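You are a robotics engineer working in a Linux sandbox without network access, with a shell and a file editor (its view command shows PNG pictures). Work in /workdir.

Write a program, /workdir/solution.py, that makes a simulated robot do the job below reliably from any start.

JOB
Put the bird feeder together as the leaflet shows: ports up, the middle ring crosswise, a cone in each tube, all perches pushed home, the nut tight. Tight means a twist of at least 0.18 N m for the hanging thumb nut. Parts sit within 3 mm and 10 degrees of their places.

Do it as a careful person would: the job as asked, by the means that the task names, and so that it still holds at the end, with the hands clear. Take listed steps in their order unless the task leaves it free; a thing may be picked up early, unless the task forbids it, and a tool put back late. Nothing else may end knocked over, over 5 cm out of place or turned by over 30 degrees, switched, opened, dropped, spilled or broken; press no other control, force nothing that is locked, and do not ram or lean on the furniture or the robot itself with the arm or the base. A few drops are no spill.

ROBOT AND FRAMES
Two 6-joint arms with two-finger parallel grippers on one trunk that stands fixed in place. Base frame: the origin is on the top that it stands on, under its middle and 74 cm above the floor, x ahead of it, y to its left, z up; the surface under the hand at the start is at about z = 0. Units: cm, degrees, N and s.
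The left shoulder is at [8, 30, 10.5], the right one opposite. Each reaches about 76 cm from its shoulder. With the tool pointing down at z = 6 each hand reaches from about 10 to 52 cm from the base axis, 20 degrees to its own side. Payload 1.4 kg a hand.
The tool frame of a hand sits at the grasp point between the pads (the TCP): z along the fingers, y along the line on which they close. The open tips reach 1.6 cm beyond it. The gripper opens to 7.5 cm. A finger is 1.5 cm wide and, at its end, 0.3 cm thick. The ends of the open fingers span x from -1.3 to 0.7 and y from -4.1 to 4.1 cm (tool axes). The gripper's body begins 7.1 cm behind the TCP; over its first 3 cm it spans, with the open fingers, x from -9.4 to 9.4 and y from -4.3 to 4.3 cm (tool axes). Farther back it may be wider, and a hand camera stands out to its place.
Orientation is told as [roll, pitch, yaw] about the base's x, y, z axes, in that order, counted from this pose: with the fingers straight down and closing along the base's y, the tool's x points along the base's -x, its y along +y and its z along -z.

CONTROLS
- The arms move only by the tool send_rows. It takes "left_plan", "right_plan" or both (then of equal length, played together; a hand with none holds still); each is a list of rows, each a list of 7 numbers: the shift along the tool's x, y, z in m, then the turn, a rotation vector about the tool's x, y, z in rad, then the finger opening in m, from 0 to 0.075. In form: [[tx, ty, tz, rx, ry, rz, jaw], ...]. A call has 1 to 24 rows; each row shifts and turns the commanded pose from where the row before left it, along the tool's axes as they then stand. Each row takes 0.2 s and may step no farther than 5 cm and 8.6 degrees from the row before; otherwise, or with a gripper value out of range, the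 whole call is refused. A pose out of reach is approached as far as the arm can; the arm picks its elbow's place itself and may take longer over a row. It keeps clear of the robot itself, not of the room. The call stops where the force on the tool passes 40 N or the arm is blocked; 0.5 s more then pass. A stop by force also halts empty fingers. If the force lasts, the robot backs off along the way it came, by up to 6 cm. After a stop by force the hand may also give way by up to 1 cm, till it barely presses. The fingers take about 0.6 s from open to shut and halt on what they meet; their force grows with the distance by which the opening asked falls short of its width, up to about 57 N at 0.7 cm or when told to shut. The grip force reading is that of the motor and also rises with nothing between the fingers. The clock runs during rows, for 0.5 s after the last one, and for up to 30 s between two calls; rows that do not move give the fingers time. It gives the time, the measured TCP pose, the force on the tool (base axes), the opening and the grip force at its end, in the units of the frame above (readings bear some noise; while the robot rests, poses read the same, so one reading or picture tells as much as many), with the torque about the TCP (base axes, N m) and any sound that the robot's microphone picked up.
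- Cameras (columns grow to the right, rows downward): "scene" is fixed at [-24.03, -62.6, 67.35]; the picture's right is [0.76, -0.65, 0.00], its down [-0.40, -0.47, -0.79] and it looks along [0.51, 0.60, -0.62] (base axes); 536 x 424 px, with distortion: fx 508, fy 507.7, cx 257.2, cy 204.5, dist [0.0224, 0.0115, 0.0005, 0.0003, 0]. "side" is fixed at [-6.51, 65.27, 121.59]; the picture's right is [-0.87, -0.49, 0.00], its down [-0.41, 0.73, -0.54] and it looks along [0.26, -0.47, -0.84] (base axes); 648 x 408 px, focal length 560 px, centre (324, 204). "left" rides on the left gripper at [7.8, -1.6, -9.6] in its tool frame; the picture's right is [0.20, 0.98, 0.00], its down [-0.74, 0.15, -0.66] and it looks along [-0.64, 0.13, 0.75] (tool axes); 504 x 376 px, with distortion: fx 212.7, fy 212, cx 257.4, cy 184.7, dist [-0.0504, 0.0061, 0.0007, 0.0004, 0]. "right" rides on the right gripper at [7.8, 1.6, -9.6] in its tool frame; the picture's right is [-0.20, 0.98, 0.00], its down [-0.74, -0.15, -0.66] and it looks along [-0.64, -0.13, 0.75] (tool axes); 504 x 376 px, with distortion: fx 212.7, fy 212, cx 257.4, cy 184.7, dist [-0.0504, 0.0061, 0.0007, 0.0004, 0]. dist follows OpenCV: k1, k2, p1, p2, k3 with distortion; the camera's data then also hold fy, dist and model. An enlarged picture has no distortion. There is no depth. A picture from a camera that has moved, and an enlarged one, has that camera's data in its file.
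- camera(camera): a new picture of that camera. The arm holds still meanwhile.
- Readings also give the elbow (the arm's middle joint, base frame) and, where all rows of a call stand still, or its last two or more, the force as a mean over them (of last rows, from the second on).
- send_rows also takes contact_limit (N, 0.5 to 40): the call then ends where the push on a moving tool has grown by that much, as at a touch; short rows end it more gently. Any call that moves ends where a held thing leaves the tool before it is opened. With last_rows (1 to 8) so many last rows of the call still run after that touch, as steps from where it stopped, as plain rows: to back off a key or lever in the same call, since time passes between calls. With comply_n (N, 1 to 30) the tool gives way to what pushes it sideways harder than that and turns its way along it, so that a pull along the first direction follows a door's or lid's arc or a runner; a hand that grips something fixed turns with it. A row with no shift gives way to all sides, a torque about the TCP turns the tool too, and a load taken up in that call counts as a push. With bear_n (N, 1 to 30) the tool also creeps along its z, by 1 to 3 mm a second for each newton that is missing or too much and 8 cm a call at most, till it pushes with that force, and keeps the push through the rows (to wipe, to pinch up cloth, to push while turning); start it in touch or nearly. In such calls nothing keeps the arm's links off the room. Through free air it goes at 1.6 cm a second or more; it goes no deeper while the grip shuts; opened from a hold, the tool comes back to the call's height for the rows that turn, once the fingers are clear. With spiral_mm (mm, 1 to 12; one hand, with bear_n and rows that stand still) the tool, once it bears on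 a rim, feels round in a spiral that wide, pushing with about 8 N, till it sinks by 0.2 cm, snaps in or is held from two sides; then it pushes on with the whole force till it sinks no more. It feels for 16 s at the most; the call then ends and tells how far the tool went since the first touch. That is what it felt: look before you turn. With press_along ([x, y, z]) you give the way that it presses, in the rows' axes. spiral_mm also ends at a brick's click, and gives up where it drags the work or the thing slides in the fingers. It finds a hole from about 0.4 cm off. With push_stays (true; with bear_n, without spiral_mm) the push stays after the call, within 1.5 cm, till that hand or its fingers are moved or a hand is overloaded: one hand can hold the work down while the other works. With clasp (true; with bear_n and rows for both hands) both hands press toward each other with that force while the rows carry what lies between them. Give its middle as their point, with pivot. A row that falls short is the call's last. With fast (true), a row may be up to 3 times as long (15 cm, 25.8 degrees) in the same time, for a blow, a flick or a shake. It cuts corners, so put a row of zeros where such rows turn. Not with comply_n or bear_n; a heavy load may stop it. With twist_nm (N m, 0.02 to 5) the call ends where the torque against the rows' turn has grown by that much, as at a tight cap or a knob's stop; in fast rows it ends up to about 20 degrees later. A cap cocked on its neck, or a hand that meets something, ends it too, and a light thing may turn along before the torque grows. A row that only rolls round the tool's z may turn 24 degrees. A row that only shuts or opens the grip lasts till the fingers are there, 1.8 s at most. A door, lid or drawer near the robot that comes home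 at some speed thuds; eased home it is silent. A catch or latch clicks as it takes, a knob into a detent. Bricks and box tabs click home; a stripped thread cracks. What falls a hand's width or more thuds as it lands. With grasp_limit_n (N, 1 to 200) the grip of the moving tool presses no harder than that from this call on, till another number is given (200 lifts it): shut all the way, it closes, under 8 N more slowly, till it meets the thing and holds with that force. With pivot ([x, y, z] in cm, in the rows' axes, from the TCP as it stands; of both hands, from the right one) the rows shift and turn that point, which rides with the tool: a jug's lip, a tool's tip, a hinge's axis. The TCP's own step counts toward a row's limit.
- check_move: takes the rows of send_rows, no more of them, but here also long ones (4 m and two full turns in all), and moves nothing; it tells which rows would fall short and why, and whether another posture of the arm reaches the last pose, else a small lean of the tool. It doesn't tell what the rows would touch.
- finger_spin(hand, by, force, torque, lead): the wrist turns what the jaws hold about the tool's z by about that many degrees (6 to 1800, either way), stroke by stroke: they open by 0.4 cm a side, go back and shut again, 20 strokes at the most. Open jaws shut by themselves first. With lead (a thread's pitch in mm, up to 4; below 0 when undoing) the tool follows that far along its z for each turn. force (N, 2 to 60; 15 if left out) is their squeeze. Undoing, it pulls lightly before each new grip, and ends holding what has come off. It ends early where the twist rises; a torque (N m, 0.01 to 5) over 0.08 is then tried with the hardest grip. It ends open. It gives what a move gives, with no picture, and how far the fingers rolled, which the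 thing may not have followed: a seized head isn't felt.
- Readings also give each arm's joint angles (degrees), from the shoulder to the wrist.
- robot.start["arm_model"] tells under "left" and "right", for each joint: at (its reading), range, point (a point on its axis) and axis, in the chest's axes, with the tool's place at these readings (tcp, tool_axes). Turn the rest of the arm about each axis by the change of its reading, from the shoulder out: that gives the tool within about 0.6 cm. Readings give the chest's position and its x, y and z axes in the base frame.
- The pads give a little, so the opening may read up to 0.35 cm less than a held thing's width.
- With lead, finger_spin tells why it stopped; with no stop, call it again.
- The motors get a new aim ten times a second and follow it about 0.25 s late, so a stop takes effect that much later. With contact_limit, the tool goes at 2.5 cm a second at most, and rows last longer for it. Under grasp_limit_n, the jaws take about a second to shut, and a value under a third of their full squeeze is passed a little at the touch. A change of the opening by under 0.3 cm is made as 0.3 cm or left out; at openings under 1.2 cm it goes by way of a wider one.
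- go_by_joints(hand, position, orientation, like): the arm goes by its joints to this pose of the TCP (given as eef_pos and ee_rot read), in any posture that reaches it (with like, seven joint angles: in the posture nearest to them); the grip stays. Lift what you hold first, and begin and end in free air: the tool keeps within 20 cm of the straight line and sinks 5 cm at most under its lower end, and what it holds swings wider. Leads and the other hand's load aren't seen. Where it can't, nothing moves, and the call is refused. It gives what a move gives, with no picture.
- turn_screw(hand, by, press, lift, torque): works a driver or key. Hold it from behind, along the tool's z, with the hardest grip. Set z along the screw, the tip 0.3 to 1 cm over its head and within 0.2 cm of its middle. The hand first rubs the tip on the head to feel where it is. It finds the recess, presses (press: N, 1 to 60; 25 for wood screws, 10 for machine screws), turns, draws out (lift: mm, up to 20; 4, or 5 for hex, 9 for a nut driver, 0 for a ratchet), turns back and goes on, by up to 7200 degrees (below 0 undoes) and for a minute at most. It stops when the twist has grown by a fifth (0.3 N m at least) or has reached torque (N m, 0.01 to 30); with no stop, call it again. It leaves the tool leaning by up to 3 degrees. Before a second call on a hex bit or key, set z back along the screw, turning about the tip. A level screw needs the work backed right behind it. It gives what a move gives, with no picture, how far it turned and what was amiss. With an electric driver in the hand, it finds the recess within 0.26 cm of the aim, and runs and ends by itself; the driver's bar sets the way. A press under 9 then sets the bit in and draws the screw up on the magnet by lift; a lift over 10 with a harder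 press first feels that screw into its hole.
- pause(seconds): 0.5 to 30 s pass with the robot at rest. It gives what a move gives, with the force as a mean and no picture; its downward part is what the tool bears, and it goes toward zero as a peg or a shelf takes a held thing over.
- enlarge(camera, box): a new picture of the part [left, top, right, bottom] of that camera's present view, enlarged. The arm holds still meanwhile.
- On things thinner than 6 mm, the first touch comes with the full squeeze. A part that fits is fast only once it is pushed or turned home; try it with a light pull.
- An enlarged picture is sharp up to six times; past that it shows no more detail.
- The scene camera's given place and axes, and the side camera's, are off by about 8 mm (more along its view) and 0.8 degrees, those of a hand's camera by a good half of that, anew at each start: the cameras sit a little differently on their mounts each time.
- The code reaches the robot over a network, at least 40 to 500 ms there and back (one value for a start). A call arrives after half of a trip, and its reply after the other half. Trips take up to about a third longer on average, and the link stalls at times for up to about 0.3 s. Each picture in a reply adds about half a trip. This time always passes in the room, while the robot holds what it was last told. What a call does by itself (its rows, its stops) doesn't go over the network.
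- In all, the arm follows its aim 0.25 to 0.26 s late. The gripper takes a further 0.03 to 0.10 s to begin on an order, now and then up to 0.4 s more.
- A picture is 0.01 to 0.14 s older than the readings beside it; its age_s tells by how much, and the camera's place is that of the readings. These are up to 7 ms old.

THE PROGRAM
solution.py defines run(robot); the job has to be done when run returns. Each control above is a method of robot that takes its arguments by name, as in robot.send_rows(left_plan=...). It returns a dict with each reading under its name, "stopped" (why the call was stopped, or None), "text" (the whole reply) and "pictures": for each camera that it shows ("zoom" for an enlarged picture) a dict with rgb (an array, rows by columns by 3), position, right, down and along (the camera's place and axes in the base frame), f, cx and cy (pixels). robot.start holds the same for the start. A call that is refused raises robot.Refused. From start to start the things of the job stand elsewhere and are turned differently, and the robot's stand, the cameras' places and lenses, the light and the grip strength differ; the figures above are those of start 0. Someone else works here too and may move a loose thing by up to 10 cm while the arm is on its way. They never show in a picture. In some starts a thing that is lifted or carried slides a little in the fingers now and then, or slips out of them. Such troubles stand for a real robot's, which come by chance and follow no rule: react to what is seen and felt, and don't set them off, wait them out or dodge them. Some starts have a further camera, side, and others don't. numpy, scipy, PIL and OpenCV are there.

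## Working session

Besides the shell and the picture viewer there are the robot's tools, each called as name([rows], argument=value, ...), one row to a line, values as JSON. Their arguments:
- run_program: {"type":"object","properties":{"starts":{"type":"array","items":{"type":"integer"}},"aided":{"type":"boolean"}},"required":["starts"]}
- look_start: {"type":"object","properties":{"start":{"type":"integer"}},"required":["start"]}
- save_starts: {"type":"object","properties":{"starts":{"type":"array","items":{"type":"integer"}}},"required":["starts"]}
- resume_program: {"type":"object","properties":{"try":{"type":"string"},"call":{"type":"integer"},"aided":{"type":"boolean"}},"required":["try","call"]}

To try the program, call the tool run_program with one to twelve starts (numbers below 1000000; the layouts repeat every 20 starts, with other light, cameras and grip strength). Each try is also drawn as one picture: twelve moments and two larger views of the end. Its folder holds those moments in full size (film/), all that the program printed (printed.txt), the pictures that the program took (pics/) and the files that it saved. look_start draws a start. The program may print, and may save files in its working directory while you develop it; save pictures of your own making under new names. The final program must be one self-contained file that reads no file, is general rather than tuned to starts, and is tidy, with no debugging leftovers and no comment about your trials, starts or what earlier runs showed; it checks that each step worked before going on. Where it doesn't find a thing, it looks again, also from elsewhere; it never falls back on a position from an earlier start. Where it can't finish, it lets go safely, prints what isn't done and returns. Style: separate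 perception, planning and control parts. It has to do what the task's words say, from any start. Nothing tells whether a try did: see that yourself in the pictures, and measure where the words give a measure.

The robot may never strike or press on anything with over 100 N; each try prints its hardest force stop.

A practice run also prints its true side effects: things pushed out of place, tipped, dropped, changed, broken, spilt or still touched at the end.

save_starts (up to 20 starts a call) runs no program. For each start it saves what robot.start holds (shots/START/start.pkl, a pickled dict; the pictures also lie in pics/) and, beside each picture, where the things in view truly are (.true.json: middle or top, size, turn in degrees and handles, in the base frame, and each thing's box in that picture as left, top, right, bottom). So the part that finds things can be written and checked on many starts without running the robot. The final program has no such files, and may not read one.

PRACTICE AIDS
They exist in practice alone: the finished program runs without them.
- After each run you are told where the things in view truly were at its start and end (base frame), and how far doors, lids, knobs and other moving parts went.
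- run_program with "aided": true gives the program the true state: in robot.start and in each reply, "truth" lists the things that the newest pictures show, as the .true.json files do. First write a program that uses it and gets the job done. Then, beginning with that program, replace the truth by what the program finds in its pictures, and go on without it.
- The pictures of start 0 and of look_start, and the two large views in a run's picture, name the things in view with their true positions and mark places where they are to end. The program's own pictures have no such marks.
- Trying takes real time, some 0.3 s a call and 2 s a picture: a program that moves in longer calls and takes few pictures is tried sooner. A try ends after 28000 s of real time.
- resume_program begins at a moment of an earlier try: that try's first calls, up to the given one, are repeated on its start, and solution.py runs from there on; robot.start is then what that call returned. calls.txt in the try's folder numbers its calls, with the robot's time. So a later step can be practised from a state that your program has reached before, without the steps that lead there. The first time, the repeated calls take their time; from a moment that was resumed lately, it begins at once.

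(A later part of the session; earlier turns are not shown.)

```bash
cd /workdir; cat src/70_work.py
```

```text
# ======================================================================================
# Control: looking round and handling things
# ======================================================================================

class Bench:
    """The two arms, what they know of the room, and the ways in which they keep that up to date."""

    def __init__(self, robot):
        self.robot = robot
        self.arms = left, right = Arm(robot, "left"), Arm(robot, "right")
        left.partner, right.partner = right, left
        self.fixed = {name: View(picture) for name, picture in robot.start["pictures"].items()
                      if name in ("scene", "side")}
        self.watching = {}              # those of them that are aligned with the hands' reckoning
        self.scene = None
        self.surveyed = False
        self.unfound = Counter()        # the lost parts that have been searched for in vain
        DEV.arms = self.arms  # DEV

    def make_way(self, arm, postures):
        """Takes the other arm aside if it is near any of these postures."""
        other = arm.partner
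        if any(q is None for q in postures):
            raise Trouble(f"no fitting posture for the {arm.name} arm")
        if min(arms_gap(arm, q, other.q) for q in postures) < 2.5:
            self.go(other, sidestep(Space(other, self.scene, partner=[arm.q, *postures])), polite=False)

    def go(self, arm, q, polite=True):
        """Takes the arm to a posture through free air."""
        if q is None:
            raise Trouble(f"no fitting posture for the {arm.name} arm")
        if polite:
            self.make_way(arm, [q])
        arm.anchor()
        space = Space(arm, self.scene)
        way = space.route(arm.q_goal, q, 2.5) or space.route(arm.q_goal, q, 1.2)
        if way is None:
            raise Trouble(f"no free way for the {arm.name} arm")
        self.follow(arm, way)
        arm.trim()

    def follow(self, arm, way):
        """Goes through the waypoints, with an eye on the base where they lead near it."""
        rod = balls(transform(self.scene.base.place, np.linspace(0 * Z, ROD_TOP * Z, 8)), 0)
        for goal in way:
            start = arm.q_goal
            for end in np.linspace(start, goal, int(travel(start, goal) / 22) + 2)[1:]:
                hands = np.concatenate([Body(arm, mid).hand for mid in np.linspace(arm.q_goal, end, 3)])
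                if gap_between(hands, rod) < (10 if arm.calibrated else 13) and travel(start, goal) > 1:
                    self.check_base()
                arm.sweep([end], rest=0)

    def check_base(self):
        """Makes sure that the base still stands where it did, if any camera can see it."""
        base = self.scene.base
        points = base.points[::40]
        bodies = {arm: Body(arm, arm.q, arm.width).all for arm in self.arms}
        options = []
        riding = {arm: arm.prospect(arm.place, arm.width) for arm in self.arms if arm.calibrated}
        for camera, view in {**self.watching, **riding}.items():
            spheres = np.concatenate([body for arm, body in bodies.items() if arm is not camera]
                                     + [balls(part.points[::4], 0.6) for part in self.scene.parts if part.carrier])
            seen = unhidden(points, view, view.blinds) & ~screened(points, view.eye, spheres)
            options.append((seen.mean() + 0.15 * (camera in self.arms), camera))
        share, camera = max(options, key=lambda option: option[0])
        if share > 0.5:
            pose = base_shift(base, camera.look() if camera in self.arms else self.look_from(camera, self.round_base()))
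            if pose is not None:
                base.pose = pose
                raise Trouble("the base has been moved")
        else: DEV.notes.append(("shift", DEV.calls, "none", 0, 0, np.zeros(3)))  # DEV

    def look_from(self, name, points=None):
        """A picture of a fixed camera, enlarged to frame the points if there are any."""
        view = take_picture(self.robot, name, None if points is None else self.fixed[name].frame(points))
        view.pose = self.fixed[name].pose
        DEV.view(None, view, DEV.last)  # DEV
        return view

    def align_cameras(self):
        """Shifts the fixed cameras so that they show the base where it is reckoned to be."""
        base, self.watching = self.scene.base, {}
        for name, camera in self.fixed.items():
            score, pose = match_base(base, self.look_from(name, self.round_base()), 8, 0.25)
            print("   align", name, round(score, 2), pose[:3, 3] - base.place[:3, 3])  # DEV
            if score > 0.25:
                camera.move(base.place @ inverse(pose))
                self.watching[name] = camera

    def round_base(self):
        """Points of the room within which the base may be moved."""
        return np.concatenate([self.scene.base.points[::40] + offset for offset in lattice(X, Y, 8, 8)])

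    def look_round(self, postures):
        """Views from those of each arm's postures that it can get to."""
        views = []
        for arm, wanted in postures.items():
            for q in tour(arm.q, wanted) + [arm.home]:
                space = Space(arm, self.scene)
                way = space.route(arm.q_goal, q, 3.5) if space.clearance(q) > 1 else None
                if way:
                    self.follow(arm, way)
                    play({arm: []}, 1)
                    views.append(arm.look())
        return views

    def table_points(self, arm):
        """Points of the table on this arm's side of the base."""
        points = TABLE[::12, ::12].reshape(-1, 3) + Z
        aside = (points[:, 1] - self.scene.base.place[1, 3]) * np.sign(arm.foot[1])
        return points[(aside > -8) & (aside < 52) & (points[:, 0] > 12) & (points[:, 0] < 52)
                      & (norm(points - arm.foot, axis=1) < 56)]

    def spot_base(self):
        """Roughly where the base stands. If need be the hands turn on the spot to look for it."""
        for angle in (0, 35, -70):
            for arm in self.arms:
                arm.swing(arm.goal[:3, 3], angle)
            views = [self.look_from(name) for name in self.fixed]
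            for arm in self.arms:
                views.append(arm.look())
                arm.lens.free = views[-1].free
            if (dish := spot_dish(views)) is not None:
                return dish
        raise Trouble("the base is nowhere to be seen")

    def survey(self):
        """Looks all over the table, calibrates the arms by it, and finds what stands there."""
        scene = self.scene = self.scene or Scene(self.arms, Part(BASE, shift(self.spot_base())))
        dish = scene.base.place[:3, 3]
        self.align_cameras()
        front = max(arm.motors.forward(arm.home)[0, 3] for arm in self.arms) + 13
        wall = (front, 0, 15) + lattice(Y, Z / 4, 70, 2)
        scene.fixtures = np.r_[wall, (35, 0, 3.5) + lattice(X / 3, Y, 70, 2),
                               dish + Shape(lathe([(7, 0), (7, ROD_TOP), (0, ROD_TOP)])).sample(600)]
        rod = dish + np.outer((10, 18, 25), Z)
        spaces = [Space(arm, scene) for arm in self.arms]
        views = self.look_round({space.arm: survey_postures(space, self.table_points(space.arm), 12)
                                 + survey_postures(space, rod, 3, (40, 65)) for space in spaces})
        self.check_base()
        pairs = match_views(views)
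        for arm, calibration in zip(self.arms, calibrate_arms(self.arms, views, pairs)):
            arm.adopt(*calibration)
        self.reframe(np.eye(4), views)
        leaning = find_base(views, 2)
        scene.base.pose = shift(leaning[:3, 3] * (1, 1, 0))
        self.reframe(scene.base.pose @ turn(Z, heading(leaning[:3, 0])) @ inverse(leaning), views)
        board = find_leaflet(triangulate(views, pairs))
        scene.leaflet = wall if board is None else board
        self.take_stock(views)
        self.align_cameras()
        self.surveyed = True

    def reframe(self, change, views):
        for arm in self.arms:
            arm.chain.move(change)
            for view in views:
                if view.hand == arm.name:
                    arm.locate(view)

    def take_stock(self, views):
        """Finds the trays, makes sure of the known parts, and seeks the others."""
        scene = self.scene
        scene.trays = max(find_trays(views), scene.trays, key=len)
        for part in scene.parts[1:]:
            guess = find_lying(part, best_views(views, part.middle, 5))
            part.pose = guess.pose
            if guess.support < part.kind.proof:
                scene.lose(part)
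        for anyhow, kind in itertools.product((False, True), dict.fromkeys(KIT)):
            rests = kind.rests if anyhow or kind is NUT else kind.rests[:1]
            for guess in seek(kind, rests, views, scene, scene.lost[kind]) if scene.lost[kind] else ():
                scene.parts.append(identify(kind, guess.pose, views))
        change = np.eye(4) if self.surveyed else table_tilt(scene)
        self.reframe(change, views)
        for part in scene.parts:
            part.pose = scene.rested(part.kind, change @ part.pose)
        scene.note_fixtures()
        self.unfound = scene.lost
        print("   lost", [kind.name for kind in scene.lost.elements()])  # DEV

    def search(self):
        """Looks all over the table again."""
        for arm in self.arms:
            self.go(arm, arm.home)
        self.take_stock(self.look_round({arm: survey_postures(Space(arm, self.scene), self.table_points(arm), 12)
                                         for arm in self.arms}))

    def square_up(self):
        """Finds the base's place, and how its square rod is turned, from several sides."""
        base, whole, tops = self.scene.base, [], []
        for arm, aside in itertools.product(self.arms, (-20, 15)):
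            marks = transform(base.place, np.outer((0, 12, ROD_TOP), Z))
            wanted = direction(heading(arm.foot - marks[0]) + aside)
            q = lookout(Space(arm, self.scene), marks, (24, 32),
                        lambda eye: 1 - angle_between((eye - marks[0]) * (1, 1, 0), wanted) / 60)
            if q is not None:
                self.go(arm, q)
                self.check_base()
                whole.append(arm.look(base.surroundings(2)))
                tops.append(arm.look(transform(base.place, np.outer((14, 26), Z))))
        if len(whole) < 2:
            raise Trouble("the base can't be seen from two sides")
        guess = find_stack(base, whole, 3, 90)
        if guess.support < BASE.proof:
            raise Trouble("the base isn't where it was")
        rods = [Guess(BASE.shape, guess.pose @ turn(Z, yaw), doubt(0.1, [0.3, 0.3, 8]))
                for yaw in range(-45, 45, 15) if base.kind is BASE]
        for rod in rods:
            fit([rod], tops, 0.12)
        print("   yaw", guess.pose[:3, 3], round(guess.support, 2), [(round(heading(g.pose[:3, 0])), round(float(g.support), 2)) for g in rods])  # DEV
        best = max(rods, key=lambda rod: rod.support, default=guess)
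        base.pose = shift(guess.pose[:3, 3] * (1, 1, 0)) @ turn(Z, heading(best.pose[:3, 0]))

    def views_of(self, arm, points, distances, liking, count=1):
        """Enlarged pictures of the points from up to so many different sides."""
        middle, views = points.mean(0), []

        def novelty(eye):
            return liking(eye) * (min([40] + [angle_between(eye - middle, view.eye - middle) for view in views]) / 40) ** 2

        for _ in range(count):
            q = lookout(Space(arm, self.scene), points, distances, novelty)
            if q is not None:
                self.go(arm, q)
                views.append(arm.look((points[:, None] + cube(2, 2)).reshape(-1, 3)))
        return views

    def inspect_nut(self, nut):
        """Takes a close look at how the nut lies."""
        for arm in sorted(self.arms, key=lambda arm: norm(arm.foot - nut.middle)):
            views = self.views_of(arm, nut.middle + lattice(X, Y, 2, 2), (17, 30),
                                  lambda eye: unit(eye - nut.middle)[2], 2)
            if views:
                guess = find_loose_nut(nut.middle * (1, 1, 0) + self.scene.level(nut.middle[None]) * Z, views)
                if guess.support > NUT.proof:
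                    nut.pose = guess.pose
                    return
        self.scene.lose(nut)
        raise Trouble("the nut isn't where it was")

    def see_lying(self, arm, part):
        """Corrects the place of a part that lies before the arm's camera."""
        guess = find_lying(part, [arm.look(part.surroundings(1.8))])
        if guess.support < part.kind.proof:
            self.scene.lose(part)
            raise Trouble(f"the {part.kind.name} isn't where it was")
        part.place = guess.pose

    def see_held(self, part):
        """Corrects the place of a part in the fingers."""
        guess = find_held(part, part.carrier.look(part.surroundings(0.8)))
        if guess.support < part.kind.proof or not part.carrier.grips(part):
            raise Trouble(f"the {part.kind.name} doesn't sit in the fingers")
        part.place = guess.pose

    def grasp(self, arm, part):
        arm.set_jaw(0, grasp_limit_n=part.kind.squeeze)
        if part.kind is PERCH and arm.width > PERCH.width + 0.35:      # its fork is caught too
            print("   width", arm.width)  # DEV
            arm.set_jaw(opening_for(PERCH))
            arm.line(shift(0.2 * Z) @ arm.goal @ shift(0.2 * X))
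            arm.set_jaw(0)
        if not arm.grips(part):
            print("   width", arm.width)  # DEV
            if arm.width < 0.3:
                self.scene.lose(part)
            arm.set_jaw(opening_for(part.kind))
            raise Trouble(f"the fingers missed the {part.kind.name}")
        part.origin, part.taken_by, part.carrier = part.place, arm.place, arm
        part.reset_in_hand()

    def take(self, arm, part, tool):
        """Picks a part up with the hand in that pose."""
        grasp = inverse(part.place) @ tool
        arm.jaw = OPEN
        self.make_way(arm, [arm.chain.reach(HOVER @ tool), arm.chain.reach(tool)])
        self.go(arm, arm.chain.reach(HOVER @ tool))
        self.see_lying(arm, part)
        tool = part.place @ grasp
        arm.jaw = opening_for(part.kind)
        arm.line(HOVER @ tool, rest=1)
        with arm.backing_out():
            arm.settle(tool, 0.12)
            self.grasp(arm, part)
            arm.line(HOVER @ tool, rest=1)
        self.see_held(part)

    def fetch(self, parts, arms):
        """Takes the handiest of these parts from above."""
        options = []
        for part, arm in itertools.product(parts, arms):
            space = Space(arm, self.scene, without=[part], partner=[])
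            options += [(ease_of(space, tool, part.kind) * liking, arm, part, tool)
                        for liking, tool in top_grasps(part)]
        if not any(ease for ease, *_ in options):
            raise Trouble("no part that is needed next can be grasped")
        _, arm, part, tool = max(options, key=lambda option: option[0])
        self.take(arm, part, tool)
        return part

    def let_go(self, part, way_out):
        """Opens the fingers and takes the hand off by that shift."""
        arm = part.carrier
        part.pose, part.carrier = part.place, None
        arm.set_jaw(opening_for(part.kind))
        arm.line(way_out @ arm.goal)
        arm.jaw = OPEN

    def put(self, part, place):
        """Sets a held part down."""
        arm, tool = part.carrier, place @ inverse(part.pose)
        self.make_way(arm, [arm.chain.reach(HOVER @ tool), arm.chain.reach(tool)])
        self.go(arm, arm.chain.reach(HOVER @ tool))
        with suppress(Trouble):
            self.see_held(part)
            if Space(arm, self.scene, without=[part]).comfort(shift(0.5 * Z) @ place @ inverse(part.pose)):
                tool = place @ inverse(part.pose)
        arm.touch_down(tool)
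        self.let_go(part, HOVER)
        part.pose = place
```

```bash
cd /workdir; cat src/80_job.py
```

```text
# ======================================================================================
# The job
# ======================================================================================

ATTEMPTS = 8
MOST_STROKES = 45
TIGHT = 0.28                            # N m, well over what the nut needs
FLEX = 0.055                            # cm for each N by which two arms bend beyond their readings


class Assembly(Bench):
    """Builds the feeder in the order of the leaflet."""

    def __init__(self, robot):
        super().__init__(robot)
        self.over_rod = False           # whether a part has come near the rod since the last was seated
        self.skew = None                # how the two arms' reckonings differed when they last looked together

    def loose(self, *kinds):
        """The loose parts of the first of these kinds of which there are any."""
        for _ in range(3):
            for kind in kinds:
                parts = [part for part in self.scene.parts if part.kind is kind]
                if parts:
                    return parts
            self.search()
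        raise Trouble(f"no {kinds[0].name} to be found")

    def sight_socket(self, perch, ring, mouth, loose):
        """The socket's mouth as the perch's arm has to reckon it, and the perch's tip from there."""
        own = perch.carrier.look(np.r_[perch.points, [ring.middle]])
        other = ring.carrier.look(np.r_[perch.points, ring.surroundings(0)])
        seen_perch, seen_ring, self.skew = relate(perch, ring, own, other, None if loose else self.skew, loose)
        if seen_perch.support < 0.7 * PERCH.proof or seen_ring.support < RING.proof:
            raise Trouble("a perch and its ring aren't to be seen together")
        if loose:
            perch.place = seen_perch.pose
        e = inverse(seen_ring.pose @ mouth) @ seen_perch.pose; print("   rel", e[:3, 3], np.degrees(e[:2, 2]))  # DEV
        return seen_ring.pose @ mouth, (inverse(seen_ring.pose @ mouth) @ seen_perch.pose)[:3, 3]

    def press(self, perch, socket, stages):
        """Presses the perch into the socket with one (force, depth) after the other."""
        pusher, holder = perch.carrier, perch.carrier.partner
        for force, depth in stages:
            tool = socket @ shift(-(depth + FLEX * force) * Z) @ inverse(perch.pose)
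            pusher.exert(-force * socket[:3, 2], socket[:3, 3])
            holder.exert(force * socket[:3, 2], socket[:3, 3])
            play({pusher: pusher.path_through([tool]), holder: [holder.q_goal]}, 1)

    def start_perch(self, perch, ring, mouth):
        """Gets the perch's tip into the socket, whose pose it returns."""
        pusher, socket = perch.carrier, ring.place @ mouth
        for attempt in range(10):
            pusher.settle(socket @ shift((0.8 if attempt else 1.3) * Z) @ inverse(perch.pose))
            socket, tip = self.sight_socket(perch, ring, mouth, True)
            if norm(tip[:2]) < 0.3:
                pusher.settle(socket @ shift(0.3 * Z) @ inverse(perch.pose), 0.1)
                self.press(perch, socket, [(0, 0.3), (4, 0.5)])
                _, tip = self.sight_socket(perch, ring, mouth, False)
                if norm(tip[:2]) < 0.18 and tip[2] < -0.16:
                    return socket
                self.press(perch, socket, [(0, 0)])
        raise Trouble("a perch didn't find its socket")

    def measure_perch(self, ring, side):
        """How deep the perch is in its socket, as the free hand sees it; 0 if it isn't there."""
        arm, socket = ring.carrier.partner, ring.place @ socket_pose(side, 0)
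        marks, eyes, depth = transform(socket, np.outer((0.5, 3, 5.5), Z)), [], 0
        blinds = [(RING.shape, ring.place), *hand_shapes(ring.carrier.place, ring.carrier.width)]

        def liking(eye):
            return 1 - 1.5 * abs(unit(eye - marks[2]) @ socket[:3, 2]) - any(norm(eye - used) < 8 for used in eyes)

        while len(eyes) < 2 and depth < PERCH_HOME:
            self.go(arm, lookout(Space(arm, self.scene), marks, (19, 27), liking, blinds), polite=False)
            view = arm.look(np.r_[ring.surroundings(0.5), [transform(socket, 7 * Z)]])
            depth = max(depth, perch_depth(ring, side, view))
            eyes.append(view.eye)
        return depth

    def push_in(self, perch, socket, most):
        """Pushes a started perch in with up to that force and lets go of it. Returns where the hand did so."""
        pusher = perch.carrier
        most = min(most, *(arm.strength(socket[:3, 2], socket[:3, 3]) for arm in self.arms))
        print("   most", round(most, 1))  # DEV
        with suppress(Trouble):
            self.press(perch, socket, [(0.35 * most, 0.7), (0.6 * most, 1.1), (0.8 * most, 1.4), (most, 1.5),
                                       (0.5 * most, 1.5), (3, 1.5)])
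        pusher.set_jaw(opening_for(PERCH))
        self.press(perch, socket, [(0, 1.5)])
        tool = pusher.goal
        self.let_go(perch, shift(-3 * tool[:3, 2]))
        return tool

    def push_home(self, perch, ring, side, socket):
        """Pushes a started perch in, and again harder while it is seen to stand out too far."""
        pusher, before = perch.carrier, ring.kind
        tool = self.push_in(perch, socket, PERCH_PUSH)
        self.scene.lose(perch)
        ring.kind = RINGS[RINGS.index(before) + 1]
        for most in (31, 35, 35, None):
            depth = self.measure_perch(ring, side)
            if not depth:
                ring.kind = before
                raise Trouble("a perch isn't in its socket")
            if depth >= PERCH_HOME:
                return
            if most:
                self.go(pusher, pusher.chain.reach(tool @ shift(-3 * Z)), polite=False)
                pusher.set_jaw(opening_for(PERCH))
                pusher.settle(tool)
                self.grasp(pusher, perch)
                tool = self.push_in(perch, socket, most)
        print(f"Not done: a perch stands {10 * (SOCKET_DEPTH - depth):.0f} mm short of home.")

    def fit_perch(self, ring):
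        """Fetches a perch with the other hand and pushes it home in a held ring."""
        holder, pusher = ring.carrier, ring.carrier.partner
        side = 180 if ring.kind is RING else 0
        perch = self.fetch([part for part in self.scene.parts if part.kind is PERCH], [pusher])
        if perch.pose[0, 2] > 0:
            about = shift(PERCH_LENGTH * Z) @ turn(X, 180)
            perch.pose, perch.origin = perch.pose @ about, perch.origin @ about
        holder.set_jaw(0, grasp_limit_n=200)
        place, mouth = meeting(self.scene, ring, perch, side)
        self.go(holder, holder.chain.reach(place @ inverse(ring.pose)))
        self.see_held(ring)
        self.go(pusher, pusher.chain.reach(ring.place @ mouth @ shift(3 * Z) @ inverse(perch.pose)), polite=False)
        with pusher.backing_out():
            socket = self.start_perch(perch, ring, mouth)
        self.push_home(perch, ring, side, socket)

    def ready_ring(self):
        """A ring with both its perches."""
        if self.loose(*RINGS[::-1])[0].kind is not FULL_RING:
            self.loose(PERCH)
            ring = self.fetch(self.loose(*RINGS[::-1]), self.arms)
            while ring.kind is not FULL_RING:
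                self.fit_perch(ring)

    def take_for_rod(self, kind, seat):
        """Gets such a part into a hand in a way that suits the rod; returns it and its yaw there."""
        for least in (0.35, 0, 0, 0):
            parts = self.loose(kind)
            if kind is NUT:
                self.inspect_nut(parts[0])
            ways = threading_ways(self.scene, kind, self.scene.base.place @ seat)
            print("   ways", len(ways), round(ways[0][0], 2), ways[0][1].name, round(ways[0][3]))  # DEV
            if parts[0].carrier is None:
                if choice := handiest(self.scene, parts, ways, least):
                    arm, part, part.pose, grasp, yaw = choice
                    self.take(arm, part, part.pose @ grasp)
                    return part, yaw
                parts = [self.fetch(parts, self.arms)]
            places = (staging_place(self.scene, parts[0], arm, grasp) for _, arm, grasp, _ in ways[::8])
            place = next((place for place in places if place is not None), None)
            self.put(parts[0], spare_place(self.scene, parts[0]) if place is None else place)
        raise Trouble(f"no way to take the {kind.name} to the rod")

    def see_base(self, arm, angle=16):
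        """Corrects the place of the base, which may have turned by up to that angle."""
        base = self.scene.base
        guess = find_stack(base, [arm.look(base.surroundings(2.5))], angle=angle)
        if guess.support < BASE.proof:
            raise Trouble("the base isn't where it was")
        base.pose = shift(guess.pose[:3, 3] * (1, 1, 0)) @ turn(Z, heading(guess.pose[:3, 0]))

    def take_places(self, arm, tools):
        """Brings a hand to the first of its poses at the rod, and the other where it sees the rod from the side."""
        foot, postures = self.scene.base.place[:3, 3], [arm.chain.reach(tool) for tool in tools]
        self.make_way(arm, postures)
        self.go(arm, postures[0])

        def liking(eye):
            return (0.4 + 0.6 * abs(unit((eye - foot) * (1, 1, 0)) @ tools[0][:3, 1]) ** 2
                    - abs(eye[2] - ROD_TOP + 4) / 60 - max(0, 20 - norm((eye - foot)[:2])) / 15)

        marks = foot + np.r_[np.linspace(0 * Z, (ROD_TOP + 3) * Z, 12), ROD_TOP * Z + lattice(X, Y, 1.5, 1.5)]
        self.go(arm.partner, lookout(Space(arm.partner, self.scene, partner=postures), marks, (20, 32), liking), False)
        self.see_base(arm.partner)

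    def sight_rod(self, part, height, skew=None):
        """The base's foot, by the rod at that height, as the arm that holds the part has to reckon it."""
        arm, base = part.carrier, self.scene.base
        points = np.r_[part.surroundings(0.3), transform(base.place, np.outer((height, max(height - 5, 0)), Z))]
        own, other = arm.look(points), arm.partner.look(points)
        seen_part, seen_base, self.skew = relate(part, base, own, other, skew, height=height)
        if seen_part.support < 0.7 * part.kind.proof or seen_base.support < BASE.proof:
            raise Trouble(f"the {part.kind.name} and the rod aren't to be seen together")
        part.place = seen_part.pose
        foot = transform(seen_base.pose, height * Z) - height * Z
        print("   rel", part.place[:3, 3] - foot, np.degrees(part.place[:2, 2]))  # DEV
        return foot

    def thread(self, part, yaw):
        """Gets the held part onto the rod's tip. Returns the base's foot as its arm reckons it."""
        arm, foot, entry = part.carrier, self.scene.base.place[:3, 3], ROD_TOP - part.kind.bore
        trial = NUT_START + 0.3 if part.kind is NUT else entry - 0.8    # from there it comes off freely
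        for attempt in range(8):
            arm.settle(holding(part, foot + (ROD_TOP + (0.5 if attempt else 1.2)) * Z, yaw))
            foot = self.sight_rod(part, ROD_TOP)
            if attempt and norm((part.place[:3, 3] - foot)[:2]) < 0.3:
                arm.settle(holding(part, foot + (entry + 0.25) * Z, yaw), 0.1)
                arm.line(holding(part, foot + trial * Z, yaw), 2)
                if arm.lag[2] > 0.3:
                    arm.bear_down((2, 0), part.middle)
                rod = self.sight_rod(part, ROD_TOP, self.skew)
                if norm((part.place[:3, 3] - rod)[:2]) < 0.6 and part.place[2, 3] - foot[2] < entry - 0.3:
                    return foot
        raise Trouble(f"the {part.kind.name} didn't go over the rod")

    def feel_down(self, part, foot, heights, yaw):
        """Lowers a part from height to height; tells whether it went freely all the way."""
        for height in heights:
            part.carrier.line(holding(part, foot + height * Z, yaw), 5)
            if part.carrier.lag[2] > 0.55:
                print("   jam", height, part.carrier.lag)  # DEV
                return False
        return True

    def lower(self, part, foot, height, yaw, firmness=1.0):
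        """Brings a threaded part down over the rod's shoulder to its seat at that height."""
        arm, start, force = part.carrier, part.place[2, 3] - foot[2], firmness * part.kind.press
        heights = np.arange(min(ROD_SHOULDER + 0.9, start), max(ROD_SHOULDER - 2.2, height + 0.8), -0.7)
        for twist in (0, 6, -6, 12, -12):
            if self.feel_down(part, foot, heights, yaw + twist):
                break
        else:
            raise Trouble(f"the {part.kind.name} sticks on the rod")

        def sink(rise, speed):
            arm.line(holding(part, foot + min(height + rise, start) * Z, yaw + twist), speed)

        sink(1.1, 6)
        if part.kind is TUBE:
            foot = self.sight_rod(part, height)
        sink(0.7, 3)
        sink(0.3, 2)
        arm.exert(-min(force, 3) * Z, part.middle)
        sink(0.1, 2)
        arm.bear_down((0.6 * force, force, 0.4 * force, 0) if force > 3 else (0,), part.middle)

    def stroke(self, arm, spot, degrees, force):
        """Bears down on the gripped nut, so that the base stays put, and turns it; tells if it got tight."""
        arm.bear_down((0.4 * force, force), spot + Z)
        tight = arm.swing(spot, degrees, 25, twist_nm=TIGHT)
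        print("   stroke", DEV.calls, tight, arm.lag, arm.force, arm.torque, [(t["centre"], t["yaw"], t["tilt"]) for t in DEV.true("base")])  # DEV
        arm.bear_down((0.4 * force, 0), spot + Z)
        return tight

    def leave(self, part):
        """Lets go of a part on the rod, where it has yet to be seen."""
        self.scene.lose(part)
        self.scene.unchecked = Part(part.kind, inverse(self.scene.base.place) @ part.place)
        self.let_go(part, shift(-min(part.kind.width / 2 + 3.3, 6) * part.carrier.place[:3, 2]))

    def bring(self, kind, seat):
        """Fetches such a part and leaves it on the rod."""
        if self.scene.lost - self.unfound:
            self.search()
        if kind is FULL_RING:
            self.ready_ring()
        part, yaw = self.take_for_rod(kind, seat)
        arm, foot, height = part.carrier, self.scene.base.place[:3, 3], seat[2, 3]
        yaws = [yaw]
        if kind is NUT:
            yaws = stroke_range(self.scene, arm, angle_between(part.pose[:3, 2], -Z), (height, ROD_TOP + 2.5))
        self.take_places(arm, [holding(part, foot + z * Z, yaws[0]) for z in np.linspace(ROD_TOP + 2.5, height, 5)]
                         + [holding(part, foot + height * Z, yaw) for yaw in yaws[::-6]])
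        self.over_rod = True
        self.see_held(part)
        print("   palm", palm_gap(part).round(2))  # DEV
        with arm.backing_out():
            foot = self.thread(part, yaws[0])
            if height < ROD_TOP - 12 and palm_gap(part) < 0.6:
                raise Trouble(f"the {kind.name} sits too deep in the hand")
            if kind is not NUT:
                self.lower(part, foot, height, yaw)
        if kind is NUT:
            arm.line(holding(part, foot + height * Z, yaws[0]), 2)
            self.stroke(arm, foot + height * Z, 0.7 * (yaws[-1] - yaws[0]), 7)
        self.leave(part)

    def reseat(self, kind, seat, place, firmness):
        """Takes hold of a part that is on the rod but off its seat, and presses it there."""
        _, arm, grasp, yaw = threading_ways(self.scene, kind, self.scene.base.place @ seat)[0]
        spin = yaw - heading(place[:3, 0])
        part = Part(kind, place @ turn(Z, spin - wrapped(spin, kind.period)))
        tool = shift(place[:3, 3]) @ turn(Z, heading(part.place[:3, 0])) @ grasp
        self.take_places(arm, [tool @ shift(-5 * Z), tool])
        with arm.backing_out():
            arm.settle(tool)
            self.grasp(arm, part)
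        self.scene.parts.append(part)
        self.see_held(part)
        self.lower(part, self.sight_rod(part, seat[2, 3]), seat[2, 3], yaw, firmness)
        self.leave(part)

    def see_threaded(self, kind, seat):
        """The pose of such a part on the rod, or None. Unless it is plainly seated, more views are taken."""
        base = self.scene.base
        part = Part(kind, base.place @ seat)
        marks = np.r_[part.middle + lattice(X, Y, kind.radius, kind.radius), [part.middle + 4 * Z, base.middle]]
        for count in (1, 2):
            views = [view for arm in self.arms for view in self.views_of(
                arm, marks, (17, 32), lambda eye: 1 - abs(unit(eye - part.middle)[2] - 0.3) / 3, count)]
            if not views:
                raise Trouble("the rod can't be seen")
            guess = find_threaded(part, base, views)
            place = guess.pose if guess.support > max(kind.proof, 0.35) else None
            if place is not None and is_seated(kind, inverse(part.place) @ place):
                break
        self.scene.unchecked = None if place is None else Part(kind, inverse(base.place) @ place)
        return place

    def mount(self, kind, height, angle):
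        """Puts such a part on the rod, unless it is there already, and sees to it that it sits right."""
        base, seat = self.scene.base, shift(height * Z) @ turn(Z, angle)
        if not self.over_rod or not self.scene.lost[pieces_of(kind)[0]] or self.see_threaded(kind, seat) is None:
            self.bring(kind, seat)
        for firmness in (1.4, 1.8, 2.2):
            self.see_base(max(self.arms, key=lambda arm: norm(arm.place[:2, 3] - base.middle[:2])))
            place = self.see_threaded(kind, seat)
            print("   TRUE", [(t["name"][-5:], t["centre"], t["yaw"], t["tilt"]) for t in sorted(DEV.truth or [], key=lambda t: -t["centre"][2] - 99 * ("base" in t["name"])) if norm(t["centre"][:2] - base.middle[:2]) < 3][:3])  # DEV
            if place is None:
                break
            if is_seated(kind, inverse(base.place @ seat) @ place):
                self.scene.pile(kind, seat, place[2, 3] - height)
                self.over_rod = False
                return
            self.reseat(kind, seat, place, firmness)
        raise Trouble(f"the {kind.name} isn't on its seat")

    def tighten(self):
        """Screws the nut down, stroke by stroke, till it is tight on the washer."""
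        base = self.scene.base
        options = [(stroke_range(self.scene, arm, tilt, (NUT_SEAT, NUT_START)), arm, tilt)
                   for arm in self.arms for tilt in (60, 52, 68)]
        yaws, arm, tilt = max(options, key=lambda option: len(option[0]))
        spot = transform(base.place, (NUT_SEAT + NUT_START) / 2 * Z)
        print("   strokes", arm.name, tilt, yaws[0], yaws[-1])  # DEV
        self.take_places(arm, [grasp_of(NUT, yaw, tilt, spot) for yaw in np.linspace(yaws[-1], yaws[0], 7)])
        stops, weight = 0, 16
        for _ in range(MOST_STROKES):
            views = [arm.look(spot + cube(2.5, 2.5))]
            arm.swing(spot, yaws[0] - heading(arm.goal[:3, 2]))
            nut, gap = find_screwed_nut(spot, base, views + [arm.look(spot + cube(2.5, 2.5))])
            if nut.support < NUT.proof:
                raise Trouble("the nut isn't to be seen on the rod")
            spot, down = nut.pose[:3, 3], gap - self.scene.rise < 0.3
            arm.settle(grasp_of(NUT, yaws[0], tilt, spot), 0.12)
            arm.set_jaw(0, grasp_limit_n=40)
            stops = stops + 1 if self.stroke(arm, spot, yaws[-1] - yaws[0], weight if down else 7) else 0
            arm.set_jaw(opening_for(NUT))
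            if _ % 5 == 4: DEV.check(self, "stroke%d" % _)  # DEV
            if down:
                before = heading(base.place[:3, 0])
                self.see_base(arm.partner, 90)
                if abs(wrapped(heading(base.place[:3, 0]) - before, 180)) > 12:     # it has turned along
                    weight = min(weight + 4, 26)
            if stops > 1:
                DEV.nut = arm, spot, yaws, tilt  # DEV
                arm.set_jaw(OPEN)
                if not down:
                    raise Trouble("the nut sticks above the washer")
                return
        raise Trouble("the nut doesn't get tight")

    def free_hands(self):
        """Sets down what the hands hold."""
        for arm in self.arms:
            part, arm.push = self.scene.held_by(arm), NO_PUSH
            if part is None or arm.width < 0.3 or arm.jaw:
                arm.set_jaw(max(arm.jaw, arm.width + 1.8))
                self.scene.lose(part)
            elif norm((part.middle - self.scene.base.middle)[:2]) < 1.5 and part.place[2, 3] < ROD_TOP - 0.3:
                self.leave(part)
            else:
                part.reset_in_hand()
                self.put(part, spare_place(self.scene, part) if part.kind in RINGS else part.origin)
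            arm.jaw = OPEN

    def persist(self, step, *arguments):
        """Does a step; after trouble it frees the hands, finds the base anew and does the step again."""
        for attempt in range(ATTEMPTS):
            try:
                if attempt and self.surveyed:
                    self.free_hands()
                    self.square_up()
                return step(*arguments)
            except Trouble as trouble:
                print("!!", DEV.calls, trouble)  # DEV
                DEV.check(self, "trouble")  # DEV
                last = trouble
        raise last

    def withdraw(self):
        """Frees both hands and takes them clear of the feeder."""
        for _ in range(3):
            with suppress(Trouble):
                self.free_hands()
        for arm in self.arms:
            with suppress(Trouble):
                self.go(arm, arm.home)


def run(robot):
    job = Assembly(robot)
    steps = [("finding the parts", job.survey), ("finding the rod", job.square_up),
             *((f"mounting a {step[0].name}", job.mount, *step) for step in LEAFLET),
             ("tightening the nut", job.tighten)]
    try:
        while steps:
            job.persist(*steps[0][1:])
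            del steps[0]
        print("The feeder is put together and its nut is tight.")
    except Trouble as trouble:
        print(f"Stopped, as {trouble}. Not done: {', '.join(step[0] for step in steps)}.")
    if job.scene:
        job.withdraw()
```

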